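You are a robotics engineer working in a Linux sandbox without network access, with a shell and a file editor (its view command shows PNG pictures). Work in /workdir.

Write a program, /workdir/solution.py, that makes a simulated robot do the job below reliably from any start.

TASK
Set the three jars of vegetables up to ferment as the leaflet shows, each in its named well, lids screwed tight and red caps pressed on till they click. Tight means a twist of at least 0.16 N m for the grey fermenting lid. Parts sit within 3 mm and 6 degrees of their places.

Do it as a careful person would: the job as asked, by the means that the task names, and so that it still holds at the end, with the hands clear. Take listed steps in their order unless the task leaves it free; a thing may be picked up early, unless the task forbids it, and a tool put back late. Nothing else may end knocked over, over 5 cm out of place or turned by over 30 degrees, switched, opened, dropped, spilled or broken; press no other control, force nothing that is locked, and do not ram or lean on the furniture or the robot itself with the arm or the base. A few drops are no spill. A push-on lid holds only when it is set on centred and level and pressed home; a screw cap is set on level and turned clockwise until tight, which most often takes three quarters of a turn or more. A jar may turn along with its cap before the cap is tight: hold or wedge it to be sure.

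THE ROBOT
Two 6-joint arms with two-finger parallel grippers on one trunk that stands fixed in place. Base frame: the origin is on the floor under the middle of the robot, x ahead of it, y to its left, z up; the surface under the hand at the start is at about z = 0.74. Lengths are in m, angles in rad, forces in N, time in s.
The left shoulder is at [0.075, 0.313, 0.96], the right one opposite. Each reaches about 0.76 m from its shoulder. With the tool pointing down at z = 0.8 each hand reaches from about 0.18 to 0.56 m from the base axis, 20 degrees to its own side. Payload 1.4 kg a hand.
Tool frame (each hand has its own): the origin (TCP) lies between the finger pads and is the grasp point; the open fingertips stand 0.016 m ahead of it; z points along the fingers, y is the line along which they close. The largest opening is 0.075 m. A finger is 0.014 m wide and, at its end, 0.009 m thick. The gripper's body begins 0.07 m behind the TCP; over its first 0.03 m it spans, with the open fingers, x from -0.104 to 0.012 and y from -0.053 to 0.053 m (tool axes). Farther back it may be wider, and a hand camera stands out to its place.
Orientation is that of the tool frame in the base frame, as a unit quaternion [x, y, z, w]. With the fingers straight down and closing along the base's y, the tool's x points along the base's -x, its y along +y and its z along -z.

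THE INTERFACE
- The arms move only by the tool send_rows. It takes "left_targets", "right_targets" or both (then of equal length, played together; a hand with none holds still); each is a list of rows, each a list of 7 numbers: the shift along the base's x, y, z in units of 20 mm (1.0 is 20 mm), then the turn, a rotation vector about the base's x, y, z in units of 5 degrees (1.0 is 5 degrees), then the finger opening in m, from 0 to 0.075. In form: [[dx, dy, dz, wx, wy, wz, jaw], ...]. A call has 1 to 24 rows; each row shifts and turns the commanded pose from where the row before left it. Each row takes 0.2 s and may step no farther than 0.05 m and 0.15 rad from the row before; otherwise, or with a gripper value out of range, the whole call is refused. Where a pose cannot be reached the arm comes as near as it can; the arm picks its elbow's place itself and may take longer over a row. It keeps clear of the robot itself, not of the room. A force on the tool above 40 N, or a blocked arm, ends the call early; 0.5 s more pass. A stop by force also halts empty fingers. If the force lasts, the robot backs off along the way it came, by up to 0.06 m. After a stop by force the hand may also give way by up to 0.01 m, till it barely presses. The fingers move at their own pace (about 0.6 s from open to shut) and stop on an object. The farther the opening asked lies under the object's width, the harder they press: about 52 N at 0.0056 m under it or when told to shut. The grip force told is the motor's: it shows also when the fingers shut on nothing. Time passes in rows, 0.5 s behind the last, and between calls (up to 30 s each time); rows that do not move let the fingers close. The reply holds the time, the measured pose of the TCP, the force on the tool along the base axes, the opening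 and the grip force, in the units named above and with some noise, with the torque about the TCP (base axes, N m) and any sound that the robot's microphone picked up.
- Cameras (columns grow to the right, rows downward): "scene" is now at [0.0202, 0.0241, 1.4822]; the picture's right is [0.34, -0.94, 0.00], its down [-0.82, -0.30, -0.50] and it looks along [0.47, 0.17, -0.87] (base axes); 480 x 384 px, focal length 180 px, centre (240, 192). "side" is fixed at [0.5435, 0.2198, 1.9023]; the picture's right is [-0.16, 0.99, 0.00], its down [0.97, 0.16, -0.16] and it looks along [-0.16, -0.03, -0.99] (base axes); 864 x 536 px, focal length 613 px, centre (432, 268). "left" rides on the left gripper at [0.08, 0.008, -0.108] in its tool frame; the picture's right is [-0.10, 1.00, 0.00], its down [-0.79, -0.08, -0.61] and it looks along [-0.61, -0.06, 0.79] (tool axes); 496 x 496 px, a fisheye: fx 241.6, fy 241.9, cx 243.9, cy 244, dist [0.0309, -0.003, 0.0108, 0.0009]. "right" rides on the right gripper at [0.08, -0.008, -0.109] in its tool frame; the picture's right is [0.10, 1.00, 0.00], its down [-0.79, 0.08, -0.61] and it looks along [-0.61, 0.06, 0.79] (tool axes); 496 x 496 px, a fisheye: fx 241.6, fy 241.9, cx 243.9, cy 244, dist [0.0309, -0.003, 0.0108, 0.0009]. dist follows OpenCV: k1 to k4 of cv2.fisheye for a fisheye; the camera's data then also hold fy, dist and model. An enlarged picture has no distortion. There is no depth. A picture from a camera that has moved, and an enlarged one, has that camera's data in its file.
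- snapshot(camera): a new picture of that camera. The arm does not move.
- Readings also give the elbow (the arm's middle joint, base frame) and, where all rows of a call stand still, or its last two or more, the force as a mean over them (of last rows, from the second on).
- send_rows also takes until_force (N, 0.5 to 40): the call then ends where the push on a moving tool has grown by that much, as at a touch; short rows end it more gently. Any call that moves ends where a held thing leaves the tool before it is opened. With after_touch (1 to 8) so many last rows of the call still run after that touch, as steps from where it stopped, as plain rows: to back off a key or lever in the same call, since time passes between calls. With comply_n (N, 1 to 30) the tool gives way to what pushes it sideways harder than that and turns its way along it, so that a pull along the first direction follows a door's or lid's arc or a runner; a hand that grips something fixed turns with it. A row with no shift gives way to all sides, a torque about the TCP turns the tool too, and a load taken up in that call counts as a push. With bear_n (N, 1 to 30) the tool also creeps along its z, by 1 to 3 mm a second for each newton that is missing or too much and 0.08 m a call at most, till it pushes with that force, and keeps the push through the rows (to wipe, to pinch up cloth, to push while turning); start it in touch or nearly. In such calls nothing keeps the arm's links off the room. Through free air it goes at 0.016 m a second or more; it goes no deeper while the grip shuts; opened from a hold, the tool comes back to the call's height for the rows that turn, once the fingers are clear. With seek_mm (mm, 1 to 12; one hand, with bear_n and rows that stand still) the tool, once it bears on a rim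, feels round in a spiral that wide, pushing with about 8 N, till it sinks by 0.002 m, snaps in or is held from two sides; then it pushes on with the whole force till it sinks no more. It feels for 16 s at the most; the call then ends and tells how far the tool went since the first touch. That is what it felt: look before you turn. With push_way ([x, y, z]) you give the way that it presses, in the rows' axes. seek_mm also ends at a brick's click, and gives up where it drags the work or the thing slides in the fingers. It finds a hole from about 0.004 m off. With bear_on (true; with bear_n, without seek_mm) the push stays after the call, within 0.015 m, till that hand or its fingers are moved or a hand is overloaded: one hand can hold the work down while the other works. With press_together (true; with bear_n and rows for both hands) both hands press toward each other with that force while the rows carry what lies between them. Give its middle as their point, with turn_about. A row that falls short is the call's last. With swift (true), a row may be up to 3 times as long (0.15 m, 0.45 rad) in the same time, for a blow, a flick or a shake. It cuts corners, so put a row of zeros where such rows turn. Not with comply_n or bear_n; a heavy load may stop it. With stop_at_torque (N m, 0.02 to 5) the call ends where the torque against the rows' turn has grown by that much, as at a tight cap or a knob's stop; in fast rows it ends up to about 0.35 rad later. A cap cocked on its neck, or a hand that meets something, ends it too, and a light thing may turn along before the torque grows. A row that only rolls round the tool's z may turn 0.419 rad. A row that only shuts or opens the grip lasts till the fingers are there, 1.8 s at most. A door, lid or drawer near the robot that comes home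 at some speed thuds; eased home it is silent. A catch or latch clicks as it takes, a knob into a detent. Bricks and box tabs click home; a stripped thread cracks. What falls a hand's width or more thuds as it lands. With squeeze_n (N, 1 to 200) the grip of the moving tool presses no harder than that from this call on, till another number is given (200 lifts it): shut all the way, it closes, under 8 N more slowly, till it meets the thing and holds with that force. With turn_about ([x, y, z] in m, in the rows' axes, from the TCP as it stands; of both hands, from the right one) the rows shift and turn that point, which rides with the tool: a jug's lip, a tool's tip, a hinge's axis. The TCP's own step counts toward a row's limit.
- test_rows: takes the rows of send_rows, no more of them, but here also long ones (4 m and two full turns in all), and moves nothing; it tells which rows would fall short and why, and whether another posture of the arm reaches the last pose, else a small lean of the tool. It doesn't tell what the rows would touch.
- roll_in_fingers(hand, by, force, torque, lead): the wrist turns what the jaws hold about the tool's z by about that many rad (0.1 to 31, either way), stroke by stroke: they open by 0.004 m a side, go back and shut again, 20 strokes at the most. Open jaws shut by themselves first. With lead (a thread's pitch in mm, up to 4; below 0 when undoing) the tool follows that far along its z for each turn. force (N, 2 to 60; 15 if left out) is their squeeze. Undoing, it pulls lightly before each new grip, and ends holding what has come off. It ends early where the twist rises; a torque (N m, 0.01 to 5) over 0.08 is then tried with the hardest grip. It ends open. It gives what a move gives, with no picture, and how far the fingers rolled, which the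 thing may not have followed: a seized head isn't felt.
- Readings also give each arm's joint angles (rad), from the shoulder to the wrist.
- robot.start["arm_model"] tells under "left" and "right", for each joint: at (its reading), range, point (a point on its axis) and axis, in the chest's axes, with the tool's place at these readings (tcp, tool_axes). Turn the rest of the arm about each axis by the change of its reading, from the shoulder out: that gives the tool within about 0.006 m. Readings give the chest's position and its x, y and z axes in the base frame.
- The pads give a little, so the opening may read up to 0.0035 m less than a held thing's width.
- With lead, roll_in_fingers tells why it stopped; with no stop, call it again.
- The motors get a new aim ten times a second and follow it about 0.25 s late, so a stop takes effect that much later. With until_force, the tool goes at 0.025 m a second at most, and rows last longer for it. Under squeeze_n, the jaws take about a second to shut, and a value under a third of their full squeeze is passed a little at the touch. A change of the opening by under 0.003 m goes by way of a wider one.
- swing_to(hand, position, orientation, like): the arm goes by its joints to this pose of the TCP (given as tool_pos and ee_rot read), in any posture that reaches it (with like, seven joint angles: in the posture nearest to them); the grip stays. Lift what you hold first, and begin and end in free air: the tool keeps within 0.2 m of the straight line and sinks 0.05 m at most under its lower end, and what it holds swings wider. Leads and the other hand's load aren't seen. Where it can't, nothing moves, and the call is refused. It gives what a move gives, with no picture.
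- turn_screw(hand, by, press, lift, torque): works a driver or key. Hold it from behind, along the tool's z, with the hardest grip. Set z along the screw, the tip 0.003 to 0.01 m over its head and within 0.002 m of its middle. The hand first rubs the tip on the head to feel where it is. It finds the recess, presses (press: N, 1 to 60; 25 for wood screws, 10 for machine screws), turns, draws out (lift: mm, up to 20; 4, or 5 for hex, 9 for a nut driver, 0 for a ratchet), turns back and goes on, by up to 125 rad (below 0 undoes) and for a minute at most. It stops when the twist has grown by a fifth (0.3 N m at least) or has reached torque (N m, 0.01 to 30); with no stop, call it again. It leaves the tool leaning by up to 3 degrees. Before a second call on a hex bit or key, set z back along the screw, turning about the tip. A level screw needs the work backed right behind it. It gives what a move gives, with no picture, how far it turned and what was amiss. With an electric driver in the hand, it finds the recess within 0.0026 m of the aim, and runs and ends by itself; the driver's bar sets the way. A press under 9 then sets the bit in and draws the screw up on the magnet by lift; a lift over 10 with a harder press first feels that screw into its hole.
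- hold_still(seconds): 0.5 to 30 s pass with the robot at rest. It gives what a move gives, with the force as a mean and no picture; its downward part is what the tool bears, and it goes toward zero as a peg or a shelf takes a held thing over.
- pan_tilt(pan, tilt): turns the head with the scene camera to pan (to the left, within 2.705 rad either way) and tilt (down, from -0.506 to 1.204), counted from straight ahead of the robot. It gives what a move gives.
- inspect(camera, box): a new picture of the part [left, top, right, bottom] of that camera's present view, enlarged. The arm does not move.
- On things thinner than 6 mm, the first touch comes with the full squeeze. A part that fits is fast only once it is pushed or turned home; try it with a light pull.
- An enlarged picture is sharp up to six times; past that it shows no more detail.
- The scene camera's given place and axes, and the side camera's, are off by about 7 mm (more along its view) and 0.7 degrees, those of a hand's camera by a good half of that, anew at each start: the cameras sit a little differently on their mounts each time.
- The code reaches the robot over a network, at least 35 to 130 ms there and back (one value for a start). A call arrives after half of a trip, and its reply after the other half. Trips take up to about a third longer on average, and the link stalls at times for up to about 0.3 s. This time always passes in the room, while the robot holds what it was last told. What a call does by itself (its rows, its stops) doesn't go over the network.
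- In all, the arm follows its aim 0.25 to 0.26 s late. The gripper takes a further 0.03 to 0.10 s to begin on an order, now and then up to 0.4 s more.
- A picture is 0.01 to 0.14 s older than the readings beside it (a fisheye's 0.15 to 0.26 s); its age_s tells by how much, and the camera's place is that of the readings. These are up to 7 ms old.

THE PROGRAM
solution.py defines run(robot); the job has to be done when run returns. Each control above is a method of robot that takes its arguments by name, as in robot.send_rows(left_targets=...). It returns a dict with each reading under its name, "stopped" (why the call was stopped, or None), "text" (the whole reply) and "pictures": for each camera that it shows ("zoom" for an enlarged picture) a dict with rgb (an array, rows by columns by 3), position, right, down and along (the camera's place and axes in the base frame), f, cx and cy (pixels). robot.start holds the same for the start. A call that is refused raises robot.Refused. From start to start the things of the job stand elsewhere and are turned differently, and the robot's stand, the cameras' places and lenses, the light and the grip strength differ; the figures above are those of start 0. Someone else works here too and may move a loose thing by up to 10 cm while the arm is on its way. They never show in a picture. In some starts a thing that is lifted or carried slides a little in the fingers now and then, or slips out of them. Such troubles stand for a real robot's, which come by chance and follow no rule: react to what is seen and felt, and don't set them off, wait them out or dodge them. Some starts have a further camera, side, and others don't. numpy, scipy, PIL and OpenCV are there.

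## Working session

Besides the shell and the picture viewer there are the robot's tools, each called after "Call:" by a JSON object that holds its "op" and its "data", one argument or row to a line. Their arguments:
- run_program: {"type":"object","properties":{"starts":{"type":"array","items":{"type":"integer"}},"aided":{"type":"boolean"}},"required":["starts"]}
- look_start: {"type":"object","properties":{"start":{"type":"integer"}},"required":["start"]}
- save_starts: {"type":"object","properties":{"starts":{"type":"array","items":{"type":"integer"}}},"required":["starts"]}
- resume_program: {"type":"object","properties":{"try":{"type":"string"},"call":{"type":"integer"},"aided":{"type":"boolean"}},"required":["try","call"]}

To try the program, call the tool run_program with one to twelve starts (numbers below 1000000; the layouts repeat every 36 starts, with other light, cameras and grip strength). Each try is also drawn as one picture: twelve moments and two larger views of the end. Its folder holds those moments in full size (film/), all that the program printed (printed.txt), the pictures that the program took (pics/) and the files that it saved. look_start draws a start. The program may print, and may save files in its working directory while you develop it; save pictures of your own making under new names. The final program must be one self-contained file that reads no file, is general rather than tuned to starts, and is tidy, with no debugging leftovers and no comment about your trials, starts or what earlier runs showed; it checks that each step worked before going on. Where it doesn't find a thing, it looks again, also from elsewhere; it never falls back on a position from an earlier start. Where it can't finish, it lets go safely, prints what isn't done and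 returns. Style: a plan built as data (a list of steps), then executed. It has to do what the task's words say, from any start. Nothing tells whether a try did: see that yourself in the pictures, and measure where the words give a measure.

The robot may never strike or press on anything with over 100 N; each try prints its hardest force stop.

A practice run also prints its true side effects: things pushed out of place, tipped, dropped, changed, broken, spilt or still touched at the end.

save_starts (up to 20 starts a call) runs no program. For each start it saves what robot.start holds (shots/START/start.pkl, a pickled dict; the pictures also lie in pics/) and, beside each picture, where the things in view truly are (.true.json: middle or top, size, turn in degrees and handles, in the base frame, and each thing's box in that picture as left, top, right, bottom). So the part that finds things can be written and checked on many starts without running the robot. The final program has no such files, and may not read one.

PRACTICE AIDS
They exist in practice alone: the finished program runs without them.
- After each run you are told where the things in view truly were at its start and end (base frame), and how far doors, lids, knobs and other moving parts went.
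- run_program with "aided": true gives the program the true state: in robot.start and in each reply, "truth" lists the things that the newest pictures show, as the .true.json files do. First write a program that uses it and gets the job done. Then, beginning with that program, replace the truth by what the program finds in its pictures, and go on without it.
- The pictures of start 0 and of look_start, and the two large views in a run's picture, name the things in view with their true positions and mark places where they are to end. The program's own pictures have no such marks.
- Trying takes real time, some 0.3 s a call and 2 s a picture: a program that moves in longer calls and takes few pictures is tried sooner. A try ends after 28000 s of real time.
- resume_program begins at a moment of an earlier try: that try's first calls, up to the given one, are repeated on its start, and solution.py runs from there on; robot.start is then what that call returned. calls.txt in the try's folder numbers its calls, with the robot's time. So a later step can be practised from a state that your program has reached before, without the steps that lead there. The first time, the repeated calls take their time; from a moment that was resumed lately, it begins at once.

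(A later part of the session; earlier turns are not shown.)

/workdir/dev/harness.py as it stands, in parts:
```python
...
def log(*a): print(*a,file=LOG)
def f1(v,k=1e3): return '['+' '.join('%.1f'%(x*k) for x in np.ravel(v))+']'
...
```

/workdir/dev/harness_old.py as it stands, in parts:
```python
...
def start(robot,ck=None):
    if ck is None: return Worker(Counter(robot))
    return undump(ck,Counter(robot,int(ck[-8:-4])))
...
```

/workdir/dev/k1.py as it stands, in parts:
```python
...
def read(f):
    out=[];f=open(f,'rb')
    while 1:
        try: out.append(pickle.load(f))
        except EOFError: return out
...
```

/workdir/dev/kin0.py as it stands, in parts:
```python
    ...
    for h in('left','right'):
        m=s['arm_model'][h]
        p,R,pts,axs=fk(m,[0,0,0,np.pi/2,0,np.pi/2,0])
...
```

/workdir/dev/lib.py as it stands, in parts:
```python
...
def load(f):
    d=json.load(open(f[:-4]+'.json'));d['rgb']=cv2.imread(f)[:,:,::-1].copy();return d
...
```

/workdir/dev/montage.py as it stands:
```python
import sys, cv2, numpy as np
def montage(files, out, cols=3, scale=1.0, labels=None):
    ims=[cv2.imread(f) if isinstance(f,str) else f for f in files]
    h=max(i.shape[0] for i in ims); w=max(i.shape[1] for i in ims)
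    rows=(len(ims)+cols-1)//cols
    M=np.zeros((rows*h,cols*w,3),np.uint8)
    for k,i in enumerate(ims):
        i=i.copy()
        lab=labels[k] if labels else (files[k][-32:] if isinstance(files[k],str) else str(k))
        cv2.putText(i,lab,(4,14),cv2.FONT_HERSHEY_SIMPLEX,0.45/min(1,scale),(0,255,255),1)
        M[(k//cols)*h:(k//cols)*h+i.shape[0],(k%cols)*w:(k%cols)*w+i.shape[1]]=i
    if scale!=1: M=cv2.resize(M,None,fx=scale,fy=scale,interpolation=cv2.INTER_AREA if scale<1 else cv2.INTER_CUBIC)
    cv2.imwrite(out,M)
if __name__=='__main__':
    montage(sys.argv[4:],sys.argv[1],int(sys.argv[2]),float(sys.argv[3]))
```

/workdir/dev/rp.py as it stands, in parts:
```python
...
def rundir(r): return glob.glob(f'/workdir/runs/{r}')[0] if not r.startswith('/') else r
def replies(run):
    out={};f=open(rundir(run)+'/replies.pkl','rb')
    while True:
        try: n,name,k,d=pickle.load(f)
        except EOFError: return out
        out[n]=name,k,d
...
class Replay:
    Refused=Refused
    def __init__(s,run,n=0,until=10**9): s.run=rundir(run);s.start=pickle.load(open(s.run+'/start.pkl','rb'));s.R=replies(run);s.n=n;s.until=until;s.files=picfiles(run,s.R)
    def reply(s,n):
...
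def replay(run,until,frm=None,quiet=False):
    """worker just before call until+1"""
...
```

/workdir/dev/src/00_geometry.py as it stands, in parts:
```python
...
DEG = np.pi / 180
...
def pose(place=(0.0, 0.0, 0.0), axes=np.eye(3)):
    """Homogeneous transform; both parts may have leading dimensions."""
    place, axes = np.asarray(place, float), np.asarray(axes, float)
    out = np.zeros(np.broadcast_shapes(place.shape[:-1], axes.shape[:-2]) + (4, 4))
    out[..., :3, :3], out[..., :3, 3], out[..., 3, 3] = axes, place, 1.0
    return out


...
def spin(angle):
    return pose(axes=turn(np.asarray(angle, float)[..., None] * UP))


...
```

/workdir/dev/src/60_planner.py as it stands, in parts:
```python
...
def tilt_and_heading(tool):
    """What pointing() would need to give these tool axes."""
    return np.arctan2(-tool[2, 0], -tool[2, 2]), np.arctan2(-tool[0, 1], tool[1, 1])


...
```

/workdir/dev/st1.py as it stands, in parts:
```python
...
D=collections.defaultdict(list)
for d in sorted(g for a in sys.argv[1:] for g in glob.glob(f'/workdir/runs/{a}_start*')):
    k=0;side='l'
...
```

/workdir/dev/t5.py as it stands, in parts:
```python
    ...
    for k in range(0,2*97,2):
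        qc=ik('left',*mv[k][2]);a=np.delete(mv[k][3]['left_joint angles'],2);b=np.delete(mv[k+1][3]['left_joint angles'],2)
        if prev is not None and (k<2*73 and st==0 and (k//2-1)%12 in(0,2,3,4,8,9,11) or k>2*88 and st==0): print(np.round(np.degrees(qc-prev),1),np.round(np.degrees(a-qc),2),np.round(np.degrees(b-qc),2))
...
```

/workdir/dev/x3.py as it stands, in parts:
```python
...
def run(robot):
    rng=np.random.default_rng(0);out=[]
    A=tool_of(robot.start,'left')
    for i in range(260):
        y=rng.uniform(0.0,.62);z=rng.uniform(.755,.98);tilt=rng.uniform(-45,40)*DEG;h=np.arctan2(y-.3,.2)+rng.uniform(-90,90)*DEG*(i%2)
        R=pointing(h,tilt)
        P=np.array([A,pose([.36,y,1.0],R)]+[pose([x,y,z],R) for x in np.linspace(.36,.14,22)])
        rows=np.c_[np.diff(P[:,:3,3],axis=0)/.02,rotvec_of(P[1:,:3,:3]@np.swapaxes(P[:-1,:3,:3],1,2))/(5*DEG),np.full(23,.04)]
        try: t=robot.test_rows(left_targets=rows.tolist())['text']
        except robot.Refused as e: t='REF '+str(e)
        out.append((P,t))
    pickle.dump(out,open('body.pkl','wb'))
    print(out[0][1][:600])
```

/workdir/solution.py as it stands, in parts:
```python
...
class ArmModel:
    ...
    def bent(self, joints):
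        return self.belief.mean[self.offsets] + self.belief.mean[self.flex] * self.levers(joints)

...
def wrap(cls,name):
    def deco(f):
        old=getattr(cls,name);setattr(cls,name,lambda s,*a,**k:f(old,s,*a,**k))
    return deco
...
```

View /tmp/m.png

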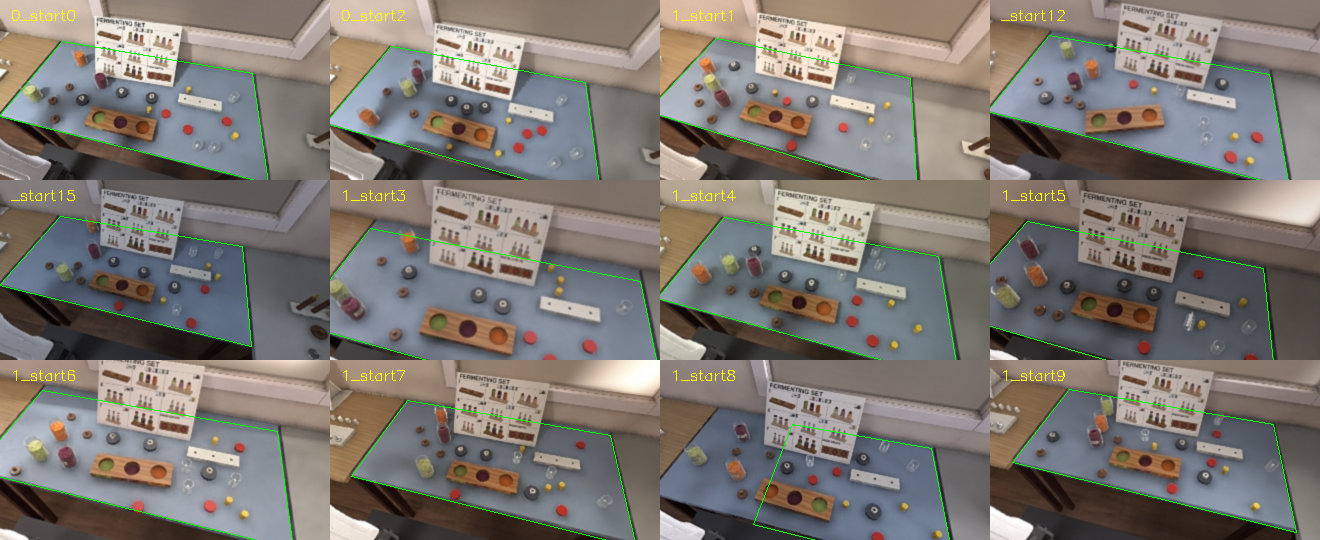

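```bash
cd /workdir/dev; awk '/try 3 call 283/,/call 313/' ../runs/021_start1/log.txt | grep -v "^  look" | cut -c1-190 | head -48 | tail -32; cat > q3.py <<'EOF'
from rp import *
R=replies('021_start1')
for n in (305,306,307,308,309,310):
    name,k,d=R[n];print(n,name,d.get('left_joint angles'),d['text'][:330].replace('\n',' / ') if n in (306,309) else '')
print(pickle.load(open(rundir('021_start1')+'/start.pkl','rb'))['arm_model']['left']['joints'] if 0 else [ (j['range']) for j in pickle.load(open(rundir('021_start1')+'/start.pkl','rb'))['arm_model']['left']['joints']])
EOF
python q3.py
```

```text
STEP lid for the kraut (recover) try 4 call 292 cpu 101 wall 1113
  grip 293 (0.0,) -> 57.6 f 54.7 moved[-0.1 0.0 -0.0]
  grip 294 (0.0726,) -> 72.5 f 0.1 moved[0.7 -0.4 1.2]
  drv 295 l n8 at[365.1 353.7 909.9] miss[-4.0 0.6 0.7] F[0.7 -0.1 -1.9] Tz 0.02 w 72.5  
  drv 297 l n26 at[107.1 596.4 1007.7] miss[-1.4 -4.0 -3.0] F[-0.3 -1.9 -1.6] Tz 0.02 w 72.5  
  SURVEY missing []
STEP lid for the kraut  try 4 call 305 cpu 108 wall 1147
PICK lid left at[368.7 357.5 858.3] cost 1.06 tilt 15 short 0 spot None
   TEXT 306 left hand out of reach, approached as far as the arm can: row 24 (row 24: joint 6 at its end (1 is at the shoulder); short by 0.015 m and 0.105 rad)
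   TEXT 307 left hand out of reach, approached as far as the arm can: row 1 (row 1: joint 6 at its end (1 is at the shoulder); short by 0.013 m and 0.087 rad)
  drv 307 l n27 at[319.1 472.1 938.4] miss[-53.3 115.5 32.6] F[2.7 2.0 1.0] Tz 0.00 w 72.5  
TROUBLE Hindered('the left arm did not get where it should') at ['fit:1987', 'fetch:1975', 'pick:1789', 'go_over:1704', 'travel:1236', 'drive:1220']
STEP lid for the kraut (recover) try 5 call 307 cpu 109 wall 1158
   TEXT 308 left hand out of reach, approached as far as the arm can: row 2 (row 2: joint 6 at its end (1 is at the shoulder); short by 0.019 m and 0.017 rad)
  drv 308 l n8 at[318.6 486.2 942.3] miss[-1.5 15.3 -40.8] F[-2.1 -2.1 -1.3] Tz 0.02 w 72.5  
TROUBLE Hindered('the left arm did not get where it should') at ['recover:2036', 'free_hand:2029', 'rise:1257', 'glide:1250', 'drive:1220']
STEP lid for the kraut (recover) try 6 call 308 cpu 109 wall 1159
  drv 309 l n8 at[317.0 500.4 944.9] miss[-2.5 15.4 -42.3] F[-0.9 -1.6 -1.8] Tz 0.01 w 72.5  
TROUBLE Hindered('the left arm did not get where it should') at ['recover:2036', 'free_hand:2029', 'rise:1257', 'glide:1250', 'drive:1220']
STEP lid for the kraut (recover) try 7 call 309 cpu 109 wall 1161
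  drv 310 l n8 at[315.4 513.9 944.3] miss[-2.7 14.7 -45.6] F[0.8 -0.8 -1.1] Tz 0.04 w 72.5  
TROUBLE Hindered('the left arm did not get where it should') at ['recover:2036', 'free_hand:2029', 'rise:1257', 'glide:1250', 'drive:1220']
STEP lid for the beet (recover) try 0 call 310 cpu 109 wall 1164
  drv 311 l n8 at[312.6 527.8 944.8] miss[-3.8 15.0 -44.4] F[0.2 -0.3 -1.3] Tz 0.02 w 72.5  
TROUBLE Hindered('the left arm did not get where it should') at ['recover:2036', 'free_hand:2029', 'rise:1257', 'glide:1250', 'drive:1220']
STEP lid for the beet (recover) try 1 call 311 cpu 109 wall 1166
  drv 312 l n8 at[309.9 540.9 939.9] miss[-3.7 14.1 -44.3] F[-0.2 -0.7 -1.4] Tz -0.00 w 72.5  
TROUBLE Hindered('the left arm did not get where it should') at ['recover:2036', 'free_hand:2029', 'rise:1257', 'glide:1250', 'drive:1220']
STEP lid for the beet (recover) try 2 call 312 cpu 109 wall 1169
  drv 313 l n8 at[307.0 554.5 935.1] miss[-4.0 14.8 -44.1] F[-0.1 -0.3 0.0] Tz 0.03 w 72.5  
TROUBLE Hindered('the left arm did not get where it should') at ['recover:2036', 'free_hand:2029', 'rise:1257', 'glide:1250', 'drive:1220']
STEP lid for the beet (recover) try 3 call 313 cpu 109 wall 1171
305 inspect None 
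306 send_rows [-0.621, 0.209, 0.0, 1.724, 1.309, 1.377, -2.042] clock: 523.0 / left_tool_pos: [0.3169, 0.4916, 0.9417] / left_ee_rot: [0.644, 0.757, -0.072, 0.082] / left_wrist_force: [0.7, 0.2, -0.2] / left_torque: [-0.04, 0.01, 0.04] / left_grip_width: 0.0725 / left_finger_force: 0.1 / left_joint angles: [-0.621, 0.209, 0.0, 1.724, 1.309, 1.377, -2.042] / left_elbow: [0.1198, 0.3433, 1.2173] / left hand out
307 send_rows [-0.609, 0.209, 0.0, 1.726, 1.304, 1.377, -2.046] 
308 send_rows [-0.641, 0.229, 0.0, 1.686, 1.314, 1.389, -2.049] 
309 send_rows [-0.67, 0.257, 0.0, 1.642, 1.332, 1.407, -2.049] clock: 527.8 / left_tool_pos: [0.3169, 0.518, 0.9482] / left_ee_rot: [0.631, 0.77, -0.061, 0.071] / left_wrist_force: [-0.9, -1.6, -1.8] / left_torque: [0.04, -0.02, 0.01] / left_grip_width: 0.0725 / left_finger_force: 0.0 / left_joint angles: [-0.67, 0.257, 0.0, 1.642, 1.332, 1.407, -2.049] / left_elbow: [0.1281, 0.3549, 1.2173] / right_tool_pos
310 send_rows [-0.698, 0.293, 0.0, 1.597, 1.347, 1.422, -2.049] Traceback (most recent call last):
  File "/workdir/dev/q3.py", line 5, in <module>
    print(pickle.load(open(rundir('021_start1')+'/start.pkl','rb'))['arm_model']['left']['joints'] if 0 else [ (j['range']) for j in pickle.load(open(rundir('021_start1')+'/start.pkl','rb'))['arm_model']['left']['joints']])
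                                                                                                                                     ~~~~~~~~~~~~~~~~~~~~~~~~~~~~~~~~~~~~~~~~~~~~~~~~~~~~~~~~~~~~~~~~~~~~~~~~~~~~~~^^^^^^^^^^
KeyError: 'joints'
```

```bash
cd /workdir/dev; R=../runs/021_start4; grep -E "FOUND jar|LOSE" $R/log.txt | cut -c1-170; awk '/STEP jar for the beet/,/STEP weight for the beet  try 1/' $R/log.txt | cut -c1-170 | awk 'NR<14 || (NR>26 && NR<42)'; cat > q3.py <<'EOF'
from rp import *
import sys
R=replies(sys.argv[1]);last={}
for n in R:
    for i,t in enumerate(R[n][2].get('truth') or []):
        if t['name']==sys.argv[2]:
            k=(tuple(t['centre']),t['tilt'])
            if k!=last.get(0): print(n,R[n][0],k,t['yaw'])
            last[0]=k
EOF
python q3.py 021_start4 'kraut jar'
```

```text
  FOUND jar [493.4 515.8 769.1] lean 90 share 0.68 None
  FOUND jar [488.9 387.0 792.6] lean 0 share 0.82 [12.9 -14.0 0.6]
  FOUND jar [398.5 592.9 792.6] lean 0 share 0.83 [14.5 -14.1 0.6]
  LOSE jar [493.2 517.2 769.0]
  FOUND jar [527.3 445.6 769.2] lean 90 share 0.58 [18.3 -12.4 0.2]
STEP jar for the beet (recover) try 0 call 68 cpu 51 wall 200
  look 70 lea:1.00[-0.0 -0.0 0.2] sta:0.97[0.0 0.0 -0.0] rac:1.00[0.1 -0.0 0.0]  sta-true[10.0 -13.6 -0.2] lean 0.1/0
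  look 76 rac:0.97 cap:0.98 cap:1.00 cap:1.00 flo:1.00 flo:1.00 flo:1.00 air:0.87 
  look 76 lea:1.00 sta:0.87 rac:0.87 wel:0.99 wel:1.00 wel:0.99 jar:0.65 jar:0.77 cap:0.99 cap:0.99 wei:0.90 wei:0.87 wei:0.80 lid:0.90 lid:0.83 lid:0.92 air:0.88 
  look 76 sta:0.98 wel:1.00 jar:0.66 jar:0.77 jar:0.81 wei:0.81 wei:0.87 lid:0.87 
  look 76 lea:1.00 rac:0.94 cap:0.96 flo:1.00 air:0.83 air:0.84 
  look 76 lea:1.00 sta:0.99 rac:0.83 wel:0.99 lid:0.95 lid:0.95 air:0.82 
  look 76 lea:1.00 jar:0.72 jar:0.78 jar:0.83 lid:0.95 lid:0.93 
  SURVEY missing []
STEP jar for the beet  try 0 call 76 cpu 55 wall 213
PICK jar left at[488.1 386.3 792.7] cost 0.00 tilt 15 short 0 spot None
  drv 77 l n19 at[485.4 385.2 980.5] miss[0.3 -0.3 0.7] F[-3.6 -0.8 -1.2] Tz -0.03 w 75.0  
  look 79 sta:0.95 lid:0.90 lid:0.87 lid:0.88 jar:0.70 wel:0.99 
  look 93 wel:0.95[-0.3 0.2 0.0] jar:0.61[-0.7 0.1 0.3]  jar*-true[8.5 -9.8 1.3] lean 0.4/1
  drv 94 l n5 at[377.7 155.0 854.7] miss[-0.7 -0.1 -0.4] F[-0.2 0.4 -2.0] Tz -0.01 w 57.7  
  look 95 wel:0.93[-0.3 0.0 0.6] jar:0.62[-0.6 0.0 0.2]  jar*-true[7.9 -10.3 1.2] lean 0.3/0
  drv 96 l n1 at[378.5 154.9 855.1] miss[-0.1 -0.4 0.0] F[0.6 -0.3 -4.3] Tz -0.03 w 57.7  
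  drv 97 l n3 at[379.3 153.9 843.9] miss[-1.4 -0.5 -0.1] F[-2.8 1.2 -2.5] Tz -0.03 w 57.7 p0  foot 760.2 true 371 163 811 109 2
  drv 98 l n8 at[377.6 154.9 835.3] miss[-0.8 -0.1 2.0] F[1.4 -0.7 1.0] Tz 0.04 w 57.7 p0  foot 751.5 true 370 165 803 109 1
  drv 99 l n3 at[377.5 155.2 835.2] miss[-0.1 0.3 -0.1] F[-2.0 1.6 -0.3] Tz -0.00 w 57.7 p2  foot 751.4 true 370 164 803 109 1
  drv 100 l n3 at[377.1 154.7 835.0] miss[-0.5 -0.2 -0.3] F[-0.7 -0.6 2.0] Tz -0.02 w 57.7 p4  foot 751.2 true 370 164 803 109 1
  drv 101 l n1 at[377.3 154.4 835.3] miss[0.2 -0.3 0.3] F[-1.7 1.0 -2.2] Tz -0.03 w 57.7 p0  foot 751.5 true 370 164 803 109 1
  look 102 wel:0.86[-0.7 -0.3 0.9] jar:0.65[-0.4 -0.1 0.0]  jar*-true[8.9 -9.9 0.6] lean 0.4/1
  grip 103 (0.0723,) -> 72.6 f 0.1 moved[0.1 -0.2 0.3]
  drv 104 l n11 at[379.5 152.8 901.1] miss[1.6 -1.3 0.8] F[0.8 0.4 -2.3] Tz 0.01 w 72.6  
  look 105 wel:0.88[-0.4 0.7 0.6] jar:0.68[-2.2 1.0 1.8]  jar-true[8.6 -10.2 0.4] lean 0.1/0
STEP jar for the carrot  try 0 call 105 cpu 64 wall 297
PICK jar left at[399.1 594.8 792.8] cost 0.02 tilt 15 short 0 spot None
1 send_rows ((0.462, 0.512, 0.792), 0) 173.0
127 send_rows ((0.509, 0.458, 0.769), 90) -140.0
```

```bash
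cd /workdir/dev; R=../runs/021_start12; awk '/drv 51[6-9]|grip 51[6-9]/{p=1} p' $R/log.txt | grep -v "^  look [0-9]* \(lea\|rac\|sta\)" | cut -c1-175 | head -42
```

```text
  drv 516 l n1 at[388.7 177.6 941.0] miss[1.8 -0.4 2.0] F[1.6 -0.8 2.5] Tz 0.01 w 19.6  
  drv 517 l n1 at[389.1 177.2 940.7] miss[2.1 -0.9 1.7] F[1.4 -0.6 0.8] Tz 0.04 w 19.6  
  drv 518 l n3 at[390.0 178.3 940.4] miss[2.9 0.4 1.3] F[-1.4 1.1 1.1] Tz 0.01 w 19.6  
  drv 519 l n1 at[389.0 176.9 941.0] miss[2.0 -1.2 1.9] F[2.8 -0.4 2.4] Tz -0.01 w 19.6  
  drv 520 l n1 at[389.3 177.9 940.6] miss[2.4 -0.1 1.6] F[1.4 -0.4 3.5] Tz 0.02 w 19.6  
  drv 521 l n1 at[388.5 177.9 940.7] miss[1.6 -0.3 1.7] F[2.1 -0.5 2.2] Tz -0.03 w 19.6  
  grip 522 (0.029,) -> 29.5 f 6.0 moved[-0.3 -0.5 -0.1]
   TEXT 523 stopped in row 4 (left hand): the held thing left the tool; the commanded pose is now the measured one
  drv 523 l n9 at[385.5 179.6 948.6] miss[-2.6 1.9 -42.3] F[-1.0 0.0 1.0] Tz -0.04 w 28.8  
TROUBLE Hindered('the left arm was stopped: stopped in row 4 (left hand): the held thing left the tool; the commanded pose is now the measured one') at ['fit:2005', 'rise:1257
STEP float for the beet (recover) try 1 call 523 cpu 174 wall 1874
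  drv 524 l n9 at[389.3 178.3 995.0] miss[3.7 -1.4 1.9] F[-0.8 0.6 -1.7] Tz 0.02 w 28.8  
  drv 526 l n29 at[107.6 592.4 1012.4] miss[0.1 -2.1 -1.0] F[-0.9 -2.2 -2.1] Tz 0.02 w 28.8  
  SURVEY missing []
STEP float for the beet  try 1 call 534 cpu 182 wall 1899
PICK float left at[394.2 176.3 897.2] cost 0.29 tilt 10 short 0 spot None
  drv 536 l n27 at[395.2 178.4 959.5] miss[0.8 0.5 0.4] F[-0.5 1.0 0.8] Tz 0.07 w 32.6  
  drv 538 l n8 at[411.4 182.8 931.4] miss[16.5 4.4 13.4] F[0.3 2.4 22.9] Tz 0.05 w 33.9  
TROUBLE Hindered('the left arm did not get where it should') at ['fit:1987', 'fetch:1975', 'pick:1799', 'glide:1250', 'drive:1220']
STEP float for the beet (recover) try 2 call 538 cpu 185 wall 1918
  drv 539 l n8 at[410.5 184.4 976.9] miss[-0.9 1.9 0.6] F[-0.8 0.3 -1.6] Tz 0.02 w 32.9  
  drv 541 l n27 at[106.6 594.5 1014.3] miss[-0.8 0.2 1.2] F[0.3 1.2 0.0] Tz -0.01 w 32.9  
  SURVEY missing []
STEP float for the beet  try 2 call 549 cpu 190 wall 1943
PICK float left at[395.1 176.6 895.6] cost 0.31 tilt 10 short 0 spot None
  drv 551 l n27 at[395.5 174.1 955.1] miss[1.3 -1.2 -2.2] F[0.9 -0.1 0.5] Tz -0.03 w 32.9  
  drv 553 l n8 at[394.5 175.3 955.2] miss[-1.4 -0.1 -0.5] F[-3.9 0.0 -0.1] Tz 0.01 w 32.9  
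  drv 554 l n7 at[371.5 186.1 931.1] miss[-24.7 11.4 11.9] F[-0.7 2.6 29.4] Tz 0.11 w 33.8  
TROUBLE Hindered('the left arm did not get where it should') at ['fit:1987', 'fetch:1975', 'pick:1799', 'glide:1250', 'drive:1220']
STEP float for the beet (recover) try 3 call 554 cpu 193 wall 1974
  drv 555 l n8 at[371.3 186.9 975.6] miss[-0.2 1.0 -0.3] F[-0.2 0.0 -0.7] Tz -0.00 w 32.7  
  drv 557 l n29 at[108.5 596.4 1014.0] miss[1.2 2.0 0.9] F[0.4 2.6 1.3] Tz 0.02 w 32.7  
  SURVEY missing []
STEP float for the beet  try 3 call 565 cpu 200 wall 2004
PICK float left at[395.3 175.3 895.1] cost 0.75 tilt 0 short 0 spot None
  drv 567 l n32 at[395.8 174.7 956.7] miss[0.2 -0.7 -0.3] F[-0.5 0.6 1.9] Tz 0.04 w 32.7  
  drv 569 l n7 at[417.5 171.3 931.6] miss[22.1 -4.2 13.8] F[-0.3 -1.2 20.0] Tz 0.06 w 33.5  
TROUBLE Hindered('the left arm did not get where it should') at ['fit:1987', 'fetch:1975', 'pick:1799', 'glide:1250', 'drive:1220']
STEP float for the beet (recover) try 4 call 569 cpu 203 wall 2029
  drv 570 l n8 at[416.9 172.5 976.1] miss[-0.7 1.2 -0.6] F[0.1 0.8 -1.0] Tz -0.01 w 32.4  
  drv 572 l n32 at[108.6 593.6 1014.7] miss[1.2 -0.7 1.5] F[-0.2 2.6 1.0] Tz -0.03 w 32.4  
  SURVEY missing []
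```

```bash
cd /workdir/dev; cat > f1.py <<'EOF'
from rp import *
import sys,re
rows=[]
for run in sorted(g for a in sys.argv[1:] for g in glob.glob(f'/workdir/runs/{a}_start*')):
    R=replies(run);L=open(run+'/log.txt').read().split('\n')
    for i,l in enumerate(L):
        m=re.match(r'  grip (\d+) \(0.029,\) -> (\S+) f (\S+)',l)
        if not m: continue
        n=int(m[1]);side='left' if 'left_targets' in R[n][1] else 'right';d=R[n-1][2];T=pose(d[side+'_tool_pos'],Rotation.from_quat(d[side+'_ee_rot']).as_matrix());tl,h=tilt_and_heading(T)
        def rel(n):
            t=R[n][2]['truth'];g=lambda k:min((x for x in t if x['name'].endswith(k)),key=lambda x:norm(np.array(x['centre'])-T[:3,3]),default=None)
            f,a=g('float'),g('airlock')
            if not(f and a):return None
            v=np.array(f['centre'])-a['centre'];return np.r_[spin(-h)[:3,:3]@v*1e3,f['tilt']] if norm(v[:2])<.01 else None
        a,b=rel(n-1),rel(n+2)
        if a is not None and b is not None:
            rows.append(np.r_[a,b]);print(run[-11:],n,side[0],'tilt %3.0f head %4.0f'%(tl/DEG,h/DEG),'before',f1(a,1),'after',f1(b,1),'f',m[3],'ndrv',sum(x.startswith('  drv') for x in L[i-7:i]))
rows=np.array(rows);print(rows.mean(0).round(1),rows.std(0).round(1),(rows[:,4:6]-rows[:,:2]).mean(0),(rows[:,4:6]-rows[:,:2]).std(0))
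EOF
python f1.py 020 021
```

```text
/020_start0 462 l tilt  10 head    5 before [-1.1 -0.9 33.0 2.0] after [-1.1 -0.9 6.0 0.0] f 0.5 ndrv 4Traceback (most recent call last):
  File "/workdir/dev/f1.py", line 9, in <module>
    n=int(m[1]);side='left' if 'left_targets' in R[n][1] else 'right';d=R[n-1][2];T=pose(d[side+'_tool_pos'],Rotation.from_quat(d[side+'_ee_rot']).as_matrix());tl,h=tilt_and_heading(T)
                                                                                         ~^^^^^^^^^^^^^^^^^^
KeyError: 'left_tool_pos'
```

```bash
cd /workdir/dev; sed -i 's/d=R\[n-1\]\[2\];T=pose/d=R[n][2];T=pose/' f1.py; python f1.py 020 021
```

```text
/020_start0 462 l tilt   9 head    5 before [-1.1 -0.9 33.0 2.0] after [-1.1 -0.9 6.0 0.0] f 0.5 ndrv 4
/020_start0 509 l tilt  16 head  -15 before [-1.0 -0.3 33.0 1.0] after [-0.5 -2.2 6.0 2.0] f 0.0 ndrv 5
/020_start0 533 r tilt  27 head   55 before [-3.0 -0.9 32.0 0.0] after [-3.0 -0.9 6.0 1.0] f 0.0 ndrv 5
/020_start2 460 l tilt  11 head    1 before [-1.0 0.0 31.0 1.0] after [0.0 0.0 6.0 0.0] f 0.1 ndrv 4
/020_start2 485 l tilt  10 head  -20 before [0.0 0.0 32.0 1.0] after [0.0 0.0 6.0 0.0] f 0.1 ndrv 5
021_start12 490 l tilt  18 head   -4 before [0.0 0.0 32.0 1.0] after [1.0 0.1 6.0 0.0] f 0.0 ndrv 6
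021_start12 522 l tilt  43 head  -19 before [3.2 0.0 35.0 1.0] after [3.2 0.0 6.0 1.0] f 6.0 ndrv 7
021_start12 679 r tilt  36 head   49 before [-0.7 0.8 33.0 0.0] after [-0.7 0.8 6.0 0.0] f 0.0 ndrv 5
021_start15 507 l tilt  13 head    6 before [-1.0 0.1 32.0 1.0] after [0.0 0.0 6.0 0.0] f 0.0 ndrv 5
021_start15 552 l tilt  13 head  -10 before [0.0 0.0 32.0 1.0] after [0.0 0.0 6.0 0.0] f 0.1 ndrv 3
/021_start3 468 l tilt  19 head  -16 before [0.0 0.0 32.0 1.0] after [0.0 0.0 6.0 0.0] f 0.2 ndrv 3
/021_start3 500 r tilt  26 head   60 before [-1.4 0.4 33.0 0.0] after [-1.4 0.4 6.0 0.0] f 0.1 ndrv 6
/021_start3 536 r tilt  15 head   53 before [-1.4 0.2 32.0 1.0] after [0.0 0.0 6.0 0.0] f 0.0 ndrv 3
/021_start5 557 l tilt  14 head   -6 before [-1.1 0.9 32.0 0.0] after [-1.1 0.9 6.0 0.0] f 0.1 ndrv 6
/021_start5 582 l tilt  20 head  -17 before [-1.3 0.7 32.0 1.0] after [-1.3 0.7 6.0 0.0] f 0.1 ndrv 5
/021_start5 608 r tilt  31 head   51 before [-0.9 -2.0 34.0 1.0] after [-0.9 -2.0 6.0 0.0] f 0.8 ndrv 6
/021_start6 578 l tilt  24 head    0 before [-2.0 0.0 33.0 0.0] after [-2.0 0.0 6.0 0.0] f 0.1 ndrv 6
/021_start6 601 l tilt  29 head  -14 before [-1.0 -0.2 33.0 1.0] after [0.2 -1.0 6.0 0.0] f 0.1 ndrv 5
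/021_start7 517 l tilt  33 head  -15 before [-0.5 1.9 36.0 2.0] after [-0.7 -1.2 6.0 0.0] f 0.3 ndrv 7
/021_start7 545 l tilt  43 head  -29 before [-0.5 0.9 32.0 0.0] after [-0.5 0.9 6.0 0.0] f 0.2 ndrv 6
/021_start7 574 r tilt  24 head   43 before [-1.4 -0.0 33.0 1.0] after [-1.4 -0.0 6.0 0.0] f 0.1 ndrv 6
/021_start9 770 l tilt  23 head  -14 before [-1.0 -0.2 32.0 0.0] after [-0.7 -1.2 6.0 0.0] f 0.1 ndrv 5
[-0.8  0.1 32.7  0.8 -0.5 -0.3  6.   0.2] [1.1 0.7 1.1 0.6 1.2 0.8 0.  0.5] [ 0.2791 -0.3205] [0.4797 0.7676]
```

```bash
cd /workdir/dev; awk '/drv 519/{p=1} /STEP cap/{p=0} p' ../runs/020_start0/log.txt | cut -c1-185 | tail -14; echo; awk '/drv 50[7-9]/{p=1} /drv 516/{p=0} p' ../runs/021_start12/log.txt | cut -c1-185; echo;  awk '/drv 59[4-9]/{p=1} /drv 609/{p=0} p' ../runs/021_start5/log.txt | cut -c1-185
```

```text
  drv 521 r n5 at[555.8 -76.1 799.1] miss[-0.4 -0.4 -1.9] F[1.1 0.6 -1.2] Tz 0.02 w 19.6  
  drv 523 r n24 at[335.7 128.8 985.1] miss[-1.5 0.2 -0.1] F[2.8 3.7 1.7] Tz -0.01 w 19.6  
  look 524 sta:0.81 flo:1.00 lid:0.77 flo:0.89 lid:0.53 cap:0.87 flo:0.86 lid:MISS wel:0.84 wel:0.89 air:0.81 air:0.83 air:0.67 
  look 525 air:0.91[-0.2 -0.4 0.3] flo:1.00[0.5 1.1 -0.7]  air-true[0.6 -1.0 0.9] lean 0.1/0 flo*-true[1.5 0.5 0.8] lean 0.7/1
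  drv 526 r n7 at[337.0 127.3 965.0] miss[1.0 -0.1 0.5] F[2.3 3.4 1.3] Tz 0.02 w 19.6  
  look 527 air:0.91[-0.0 0.1 0.5] flo:1.00[0.2 0.4 -0.3]  air-true[0.6 -1.0 0.9] lean 0.1/0 flo*-true[0.9 0.6 -0.1] lean 0.2/0
  drv 528 r n1 at[335.7 128.0 964.2] miss[-0.4 0.6 -0.3] F[1.4 1.2 -0.4] Tz 0.03 w 19.6  
  drv 529 r n3 at[337.6 126.8 955.1] miss[1.0 -1.1 1.3] F[-2.3 -3.2 -0.5] Tz -0.01 w 19.6 p0  foot 918.3 true 338 132 934 16 1
  drv 530 r n11 at[336.9 126.5 943.1] miss[1.0 -0.9 0.5] F[2.7 3.5 0.5] Tz 0.00 w 19.6 p0  foot 906.5 true 339 132 921 16 0
  look 531 air:0.90[0.1 -0.2 0.1] flo:0.97[0.2 0.1 -0.2]  air-true[0.6 -1.0 0.9] lean 0.1/0 flo*-true[1.5 0.3 0.3] lean 0.3/0
  drv 532 r n1 at[335.4 127.1 942.0] miss[-0.5 -0.2 -0.6] F[1.5 1.6 0.9] Tz 0.01 w 19.6  
  grip 533 (0.029,) -> 28.5 f 0.0 moved[-0.0 0.0 0.1]
  drv 534 r n11 at[336.6 127.1 992.9] miss[1.4 0.1 0.5] F[-3.0 -3.6 -1.2] Tz -0.00 w 28.5  
  look 535 air:0.93[0.0 -1.1 -0.9] flo:0.97[-0.6 -2.1 0.2]  air-true[0.6 -1.0 0.9] lean 0.1/0 flo-true[1.0 -0.1 0.7] lean 1.3/1

  drv 508 l n5 at[387.1 180.0 961.1] miss[2.7 0.3 1.5] F[-0.5 1.4 1.8] Tz -0.07 w 19.6  
  look 509 air:0.85[-0.3 -0.6 -0.3] flo:0.91[-0.3 0.1 0.1]  air-true[-4.3 -6.3 0.8] lean 0.1/0 flo*-true[-2.6 -7.1 -0.4] lean 0.6/1
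  drv 510 l n1 at[384.2 179.0 959.8] miss[-0.3 -0.4 0.2] F[2.4 0.4 1.3] Tz 0.00 w 19.6  
  drv 511 l n3 at[385.4 179.9 948.4] miss[-0.1 0.9 -0.7] F[-2.2 0.1 -0.4] Tz 0.00 w 19.6 p0  foot 916.1 true 395 184 931 147 3
  drv 512 l n9 at[388.1 178.0 941.6] miss[3.6 -1.6 4.3] F[0.5 0.5 2.6] Tz -0.03 w 19.6 p0  foot 909.8 true 399 181 925 147 1
  look 513 air:0.82[-0.1 0.3 1.6] flo:0.90[-0.7 0.4 0.3]  air-true[-5.3 -5.8 1.3] lean 2.1/4 flo*-true[-3.6 -6.2 0.3] lean 0.7/1
  drv 514 l n5 at[390.7 176.7 940.7] miss[3.6 -1.4 1.7] F[-2.2 0.2 0.0] Tz -0.02 w 19.6  
  drv 515 l n2 at[388.8 177.6 941.1] miss[1.8 -0.4 2.1] F[2.0 -0.1 1.8] Tz 0.01 w 19.6  

  drv 594 r n5 at[509.0 -272.9 798.2] miss[0.7 -1.5 -1.1] F[0.2 -1.0 -2.0] Tz -0.01 w 19.5  
  drv 596 r n25 at[355.7 87.7 982.7] miss[-1.7 0.5 -0.2] F[1.7 3.1 1.9] Tz -0.03 w 19.5  
  look 597 sta:0.73 flo:0.95 lid:0.80 flo:0.83 lid:0.73 cap:0.99 flo:0.74 lid:0.49 wel:0.83 wel:0.85 air:0.75 air:0.67 air:0.77 
  look 598 air:0.90[-0.3 -0.3 -0.3] flo:0.99[-0.2 -0.0 0.2]  air-true[-1.6 -2.5 0.4] lean 0.2/0 flo*-true[-1.5 -0.8 -0.1] lean 1.5/1
  drv 599 r n8 at[358.8 85.0 962.8] miss[1.0 -0.8 1.3] F[1.5 2.2 1.0] Tz 0.01 w 19.5  
  look 600 air:0.91[1.1 -0.8 -0.4] flo:0.97[0.0 0.1 -0.0]  air-true[-1.6 -2.5 0.4] lean 0.1/0 flo*-true[-0.8 -1.4 -0.7] lean 0.2/0
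  drv 601 r n1 at[356.5 85.5 960.3] miss[-1.5 -0.3 -1.0] F[-1.4 -1.8 -0.3] Tz 0.01 w 19.5  
  drv 602 r n1 at[357.6 84.9 960.3] miss[-0.3 -1.0 -1.0] F[-1.0 -0.9 -1.3] Tz 0.03 w 19.5  
  drv 603 r n1 at[357.7 87.2 963.4] miss[-0.2 1.3 2.1] F[0.9 0.0 0.1] Tz 0.05 w 19.5  
  drv 604 r n4 at[360.0 85.1 949.6] miss[1.5 -1.0 -0.9] F[-2.1 -2.3 -0.4] Tz -0.03 w 19.5 p0  foot 915.7 true 365 91 932 103 1
  drv 605 r n10 at[358.2 85.6 941.2] miss[0.3 -0.0 1.9] F[2.0 2.1 2.7] Tz -0.03 w 19.5 p0  foot 907.4 true 365 91 923 104 1
  look 606 air:0.91[-1.6 1.4 0.3] flo:0.90[0.1 0.1 -0.2]  air-true[-1.6 -2.5 0.4] lean 0.2/1 flo*-true[-1.4 -1.6 -1.0] lean 0.5/1
  drv 607 r n1 at[358.2 85.6 939.8] miss[0.4 -0.0 0.5] F[-0.5 -0.1 0.1] Tz -0.01 w 19.5  
  grip 608 (0.029,) -> 29.0 f 0.8 moved[0.3 0.8 0.1]
```

```bash
cd /workdir/dev; awk '/STEP lid for the carrot  try 0/{p=1} /try 1 call 398/{p=0} p' ../runs/021_start9/log.txt | cut -c1-175 | tail -44
```

```text
  drv 355 r n8 at[421.0 -118.5 801.3] miss[1.3 0.8 0.6] F[1.8 1.0 -1.5] Tz 0.03 w 74.9  
  look 356 lid:0.75[-0.6 -0.4 0.5] 
PICK lid left at[425.7 -118.6 753.9] cost 0.29 tilt 20 short 0 spot None
  drv 358 r n37 at[103.1 -623.5 1023.6] miss[0.7 0.3 -0.5] F[0.2 -0.6 -0.9] Tz 0.02 w 74.9  
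  drv 360 l n36 at[423.3 -114.0 802.2] miss[0.0 1.9 0.1] F[-3.0 3.8 -0.5] Tz 0.04 w 74.3  
  look 361 sta:0.72 cap:0.94 lid:0.94 cap:0.99 flo:0.74 wel:0.83 
  look 362 lid:0.74[0.3 -0.2 0.2] 
  drv 363 l n6 at[423.6 -116.0 760.9] miss[-0.8 -1.1 -0.5] F[-2.3 2.8 0.9] Tz 0.05 w 74.3  
  look 364 lid:0.79[-0.7 0.3 0.8] 
  grip 365 (0.0,) -> 57.9 f 52.7 moved[-0.4 -0.3 -1.6]
  drv 366 l n5 at[425.1 -116.0 782.5] miss[0.7 0.2 -1.2] F[-0.3 -1.2 -1.6] Tz 0.02 w 57.9  
  drv 367 l n16 at[482.0 14.6 898.3] miss[0.3 0.1 -1.0] F[3.5 -2.8 0.8] Tz 0.05 w 57.9  
  look 368 sta:0.75 lid:0.85 lid:0.84 wei:MISS cap:0.94 cap:1.00 flo:0.88 flo:0.91 jar:0.61 wel:0.83 wel:0.91 air:0.73 
  look 369 jar:0.62[-1.4 0.2 1.2] lid:0.89[0.1 0.1 0.2]  jar-true[1.5 -6.4 1.2] lean 0.5/0
  drv 370 l n5 at[480.8 13.6 877.9] miss[-0.0 -0.2 -0.1] F[1.5 -1.0 0.5] Tz -0.03 w 57.9  
  look 371 jar:0.80[-2.8 0.3 1.2] lid:0.89[0.0 -0.0 0.0]  jar-true[1.1 -6.3 1.3] lean 0.5/0
  drv 372 l n1 at[479.4 15.3 877.3] miss[-1.1 1.4 -0.7] F[2.7 -2.5 -1.2] Tz -0.01 w 57.9  
  drv 373 l n1 at[479.2 14.5 876.8] miss[-1.2 0.5 -1.2] F[1.6 -0.8 0.2] Tz -0.02 w 57.9  
  drv 374 l n1 at[482.4 14.1 879.6] miss[2.1 0.1 1.8] F[-2.2 2.7 -0.7] Tz 0.01 w 57.9  
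  drv 375 l n4 at[481.1 12.8 869.8] miss[0.4 -0.9 2.9] F[-0.1 0.6 1.4] Tz 0.01 w 57.9 p0  foot 851.6 true [] jar 482 18 802 46 0
  drv 376 l n1 at[482.1 13.3 866.7] miss[1.4 -0.4 -0.1] F[0.9 -1.1 0.3] Tz -0.01 w 57.9 p0  foot 848.6 true [] jar 482 18 802 46 0
  drv 377 l n5 at[482.2 12.6 865.4] miss[1.8 -1.3 1.5] F[4.2 -2.5 0.5] Tz -0.04 w 57.9 p0  foot 847.3 true [] jar 482 18 802 46 0
  drv 378 l n3 at[480.9 14.2 862.5] miss[-1.3 1.6 -3.1] F[1.9 -1.7 5.4] Tz 0.00 w 57.9 p8  foot 844.3 true [] jar 481 19 803 46 0
  drv 379 l n1 at[482.3 14.6 863.8] miss[1.4 0.5 1.4] F[0.2 -0.7 -0.5] Tz 0.02 w 57.9 p0  foot 845.7 true [] jar 482 19 802 46 0
  drv 380 l n11 at[482.7 15.7 860.4] miss[-0.9 -0.4 -3.4] F[-0.7 -0.9 13.4] Tz 0.07 w 57.9 p14  foot 842.3 true [] jar 481 19 803 45 0
  drv 381 l n10 at[488.9 12.1 860.2] miss[3.0 -4.2 -3.1] F[-17.9 9.5 16.1] Tz 0.05 w 57.9 p14  foot 842.1 true [] jar 485 16 802 47 0
  drv 382 l n3 at[487.4 12.2 864.2] miss[1.4 -4.2 1.0] F[4.4 -3.7 -0.1] Tz 0.03 w 57.9 p0  foot 846.1 true [] jar 484 17 803 46 0
  grip 383 (0.075,) -> 74.8 f 0.0 moved[6.1 -1.8 3.7]
  drv 386 l n58 at[484.8 6.0 864.0] miss[0.3 -1.1 -1.8] F[3.0 -2.7 0.4] Tz -0.04 w 74.8  
  look 387 lid:0.74[0.7 -0.1 -0.0] 
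  drv 388 l n1 at[487.7 7.7 870.0] miss[4.3 -1.0 4.2] F[-2.6 0.8 -0.8] Tz -0.04 w 74.8  
  drv 389 l n2 at[483.2 7.8 866.7] miss[-0.4 -0.9 0.6] F[3.6 -2.9 0.3] Tz 0.01 w 74.8  
  grip 390 (0.0,) -> 58.1 f 52.4 moved[0.5 -1.1 0.5]
  drv 391 l n1 at[485.4 6.7 867.0] miss[1.7 -0.0 -0.1] F[-10.4 8.0 0.3] Tz 0.06 w 58.1 p0  foot 846.2 true [] jar 487 15 803 46 0
  drv 392 l n1 at[486.0 6.5 866.7] miss[0.6 -0.1 -0.3] F[-10.8 7.7 0.2] Tz 0.02 w 58.1 p0  foot 845.9 true [] jar 487 15 803 46 0
  drv 393 l n1 at[487.2 6.3 866.3] miss[1.2 -0.2 -0.3] F[-7.1 6.1 -1.1] Tz 0.02 w 58.1 p0  foot 845.6 true [] jar 489 15 803 46 1
  drv 394 l n11 at[486.3 8.5 863.1] miss[1.1 -0.1 -3.0] F[2.9 -1.7 12.6] Tz 0.07 w 58.1 p14  foot 842.3 true [] jar 488 15 803 46 1
  drv 395 l n11 at[486.7 10.4 861.6] miss[1.2 -1.9 -4.1] F[-1.8 0.8 11.9] Tz 0.10 w 58.1 p14  foot 840.9 true [] jar 488 15 803 45 1
  drv 396 l n11 at[489.0 11.1 861.3] miss[0.4 -3.5 -4.0] F[-2.4 1.2 11.2] Tz 0.11 w 58.1 p14  foot 840.5 true [] jar 488 15 803 45 0
   TEXT 397 stopped in row 10 (left hand): the force on the tool passed its limit at 40 N (the readings are from after the stop); the commanded pose is now the measured one
  drv 397 l n9 at[501.1 3.3 862.9] miss[9.7 -10.7 -1.2] F[2.9 -2.3 1.8] Tz -0.07 w 59.0 p14  foot 842.1 true [] jar 494 12 804 44 5
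TROUBLE Hindered('the left arm was stopped: stopped in row 10 (left hand): the force on the tool passed its limit at 40 N (the readings are from after the stop); the commanded
STEP lid for the carrot (recover) try 1 call 397 cpu 133 wall 1487
  grip 398 (0.0,) -> 59.0 f 53.2 moved[0.2 -0.1 0.1]
```

```bash
cd /workdir/dev; cat > q4.py <<'EOF'
from rp import *
import sys
a,b=int(sys.argv[2]),int(sys.argv[3])
@wrap(Arm,'drive')
def _(old,s,path,free=True,press=0.):
    if a<=s.robot.n+1<=b: print(s.robot.n+1,'from',s.joints.round(2),'to',np.array(path[-1]).round(2),'min elbow',np.array(path)[:,2].min().round(2),'sag',f1(s.sag[:6],1/DEG),f1(s.sag[6:]),'bent',f1(s.bent(s.joints),1/DEG), 'head %.0f'%(tilt_and_heading(s.frame)[1]/DEG))
    return old(s,path,free,press)
W=replay(sys.argv[1],b+1,a,quiet=True)
EOF
CODE=/workdir/runs/021_start9/solution.py python q4.py 021_start9 378 397
```

```text
378 from [-0.62  0.8   1.16  0.78  0.03  0.03] to [-0.62  0.8   1.16  0.78  0.03  0.03] min elbow 1.16 sag [0.1 0.0 -0.0 -0.4 -0.2 -0.0] [0.1 -1.9 2.2] bent [0.2 -0.1 0.3 3.5 -1.8 -2.7] head -34
379 from [-0.61  0.8   1.16  0.78  0.02  0.03] to [-0.61  0.8   1.16  0.78  0.02  0.03] min elbow 1.16 sag [0.1 0.0 -0.0 -0.4 -0.2 -0.0] [0.1 -1.9 2.2] bent [0.2 -0.1 0.3 3.5 -1.8 -2.7] head -34
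380 from [-0.61  0.8   1.16  0.79  0.02  0.03] to [-0.58  0.88  1.01  0.99 -0.25  0.94] min elbow 1.01 sag [0.1 0.0 -0.0 -0.4 -0.2 -0.0] [0.1 -1.9 2.2] bent [0.2 -0.1 0.3 3.5 -1.8 -2.7] head -34
381 from [-0.58  0.87  1.03  0.97 -0.25  0.92] to [-0.57  1.13  0.52  1.5  -0.31  1.8 ] min elbow 0.52 sag [0.1 0.0 -0.0 -0.4 -0.2 -0.0] [0.1 -1.9 2.2] bent [0.2 -0.1 0.2 3.5 -1.8 -2.7] head -85
382 from [-0.58  1.13  0.54  1.45 -0.32  1.72] to [-0.57  1.13  0.52  1.5  -0.31  1.8 ] min elbow 0.52 sag [0.1 0.0 -0.0 -0.4 -0.2 -0.0] [0.1 -1.9 2.2] bent [0.2 -0.1 0.2 3.3 -1.8 -2.7] head -129
384 from [-0.58  1.11  0.55  1.44 -0.31  1.79] to [-0.62  1.13  0.52  1.49  0.27 -1.72] min elbow 0.46 sag [0.1 0.0 -0.0 -0.4 -0.2 -0.0] [0.1 -1.9 2.2] bent [0.2 -0.1 0.2 3.3 -1.8 -2.7] head -132
388 from [-0.61  1.13  0.52  1.48  0.26 -1.72] to [-0.61  1.12  0.53  1.48  0.26 -1.72] min elbow 0.53 sag [0.1 -0.1 -0.1 -0.2 0.1 -0.0] [-0.0 -1.9 2.4] bent [0.2 -0.0 0.1 3.4 -1.8 -2.7] head 66
389 from [-0.61  1.12  0.52  1.47  0.26 -1.72] to [-0.61  1.12  0.54  1.47  0.26 -1.72] min elbow 0.53 sag [0.0 0.0 -0.0 -0.3 0.1 -0.0] [-0.2 -2.2 2.0] bent [0.2 -0.0 0.1 3.4 -1.8 -2.7] head 66
391 from [-0.61  1.13  0.52  1.48  0.26 -1.71] to [-0.61  1.13  0.52  1.48  0.26 -1.71] min elbow 0.52 sag [0.0 0.1 -0.0 -0.3 0.1 -0.0] [-0.1 -2.0 2.0] bent [0.2 -0.0 0.1 3.4 -1.8 -2.7] head 65
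392 from [-0.61  1.13  0.51  1.48  0.26 -1.69] to [-0.61  1.13  0.51  1.48  0.26 -1.69] min elbow 0.51 sag [0.0 0.1 -0.0 -0.3 0.1 -0.0] [-0.1 -2.0 2.0] bent [0.2 -0.0 0.1 3.4 -1.8 -2.7] head 64
393 from [-0.61  1.14  0.5   1.48  0.26 -1.67] to [-0.61  1.14  0.5   1.48  0.26 -1.67] min elbow 0.5 sag [0.0 0.1 -0.0 -0.3 0.1 -0.0] [-0.1 -2.0 2.0] bent [0.2 -0.0 0.1 3.4 -1.8 -2.7] head 63
394 from [-0.61  1.13  0.51  1.47  0.27 -1.66] to [-0.61  0.99  0.79  1.13  0.19 -0.74] min elbow 0.51 sag [0.0 0.1 -0.0 -0.3 0.1 -0.0] [-0.1 -2.0 2.0] bent [0.2 -0.0 0.1 3.4 -1.8 -2.7] head 62
395 from [-0.61  0.99  0.8   1.12  0.2  -0.76] to [-0.61  0.96  0.85  1.04 -0.01  0.14] min elbow 0.79 sag [0.0 0.1 -0.0 -0.3 0.1 -0.0] [-0.1 -2.0 2.0] bent [0.2 -0.0 0.2 3.5 -1.8 -2.7] head 12
396 from [-0.61  0.97  0.85  1.03 -0.01  0.13] to [-0.61  1.04  0.7   1.23 -0.18  1.04] min elbow 0.7 sag [0.0 0.1 -0.0 -0.3 0.1 -0.0] [-0.1 -2.0 2.0] bent [0.2 -0.0 0.2 3.5 -1.8 -2.7] head -40
397 from [-0.61  1.04  0.72  1.2  -0.19  1.02] to [-0.61  1.22  0.35  1.57 -0.21  1.78] min elbow 0.35 sag [0.0 0.1 -0.0 -0.3 0.1 -0.0] [-0.1 -2.0 2.0] bent [0.2 -0.0 0.2 3.5 -1.8 -2.7] head -92
lid for the carrot: the left arm was stopped: stopped in row 10 (left hand): the force on the tool passed its limit at 40 N (the readings are from after the stop); the commanded pose is now the measured one
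```

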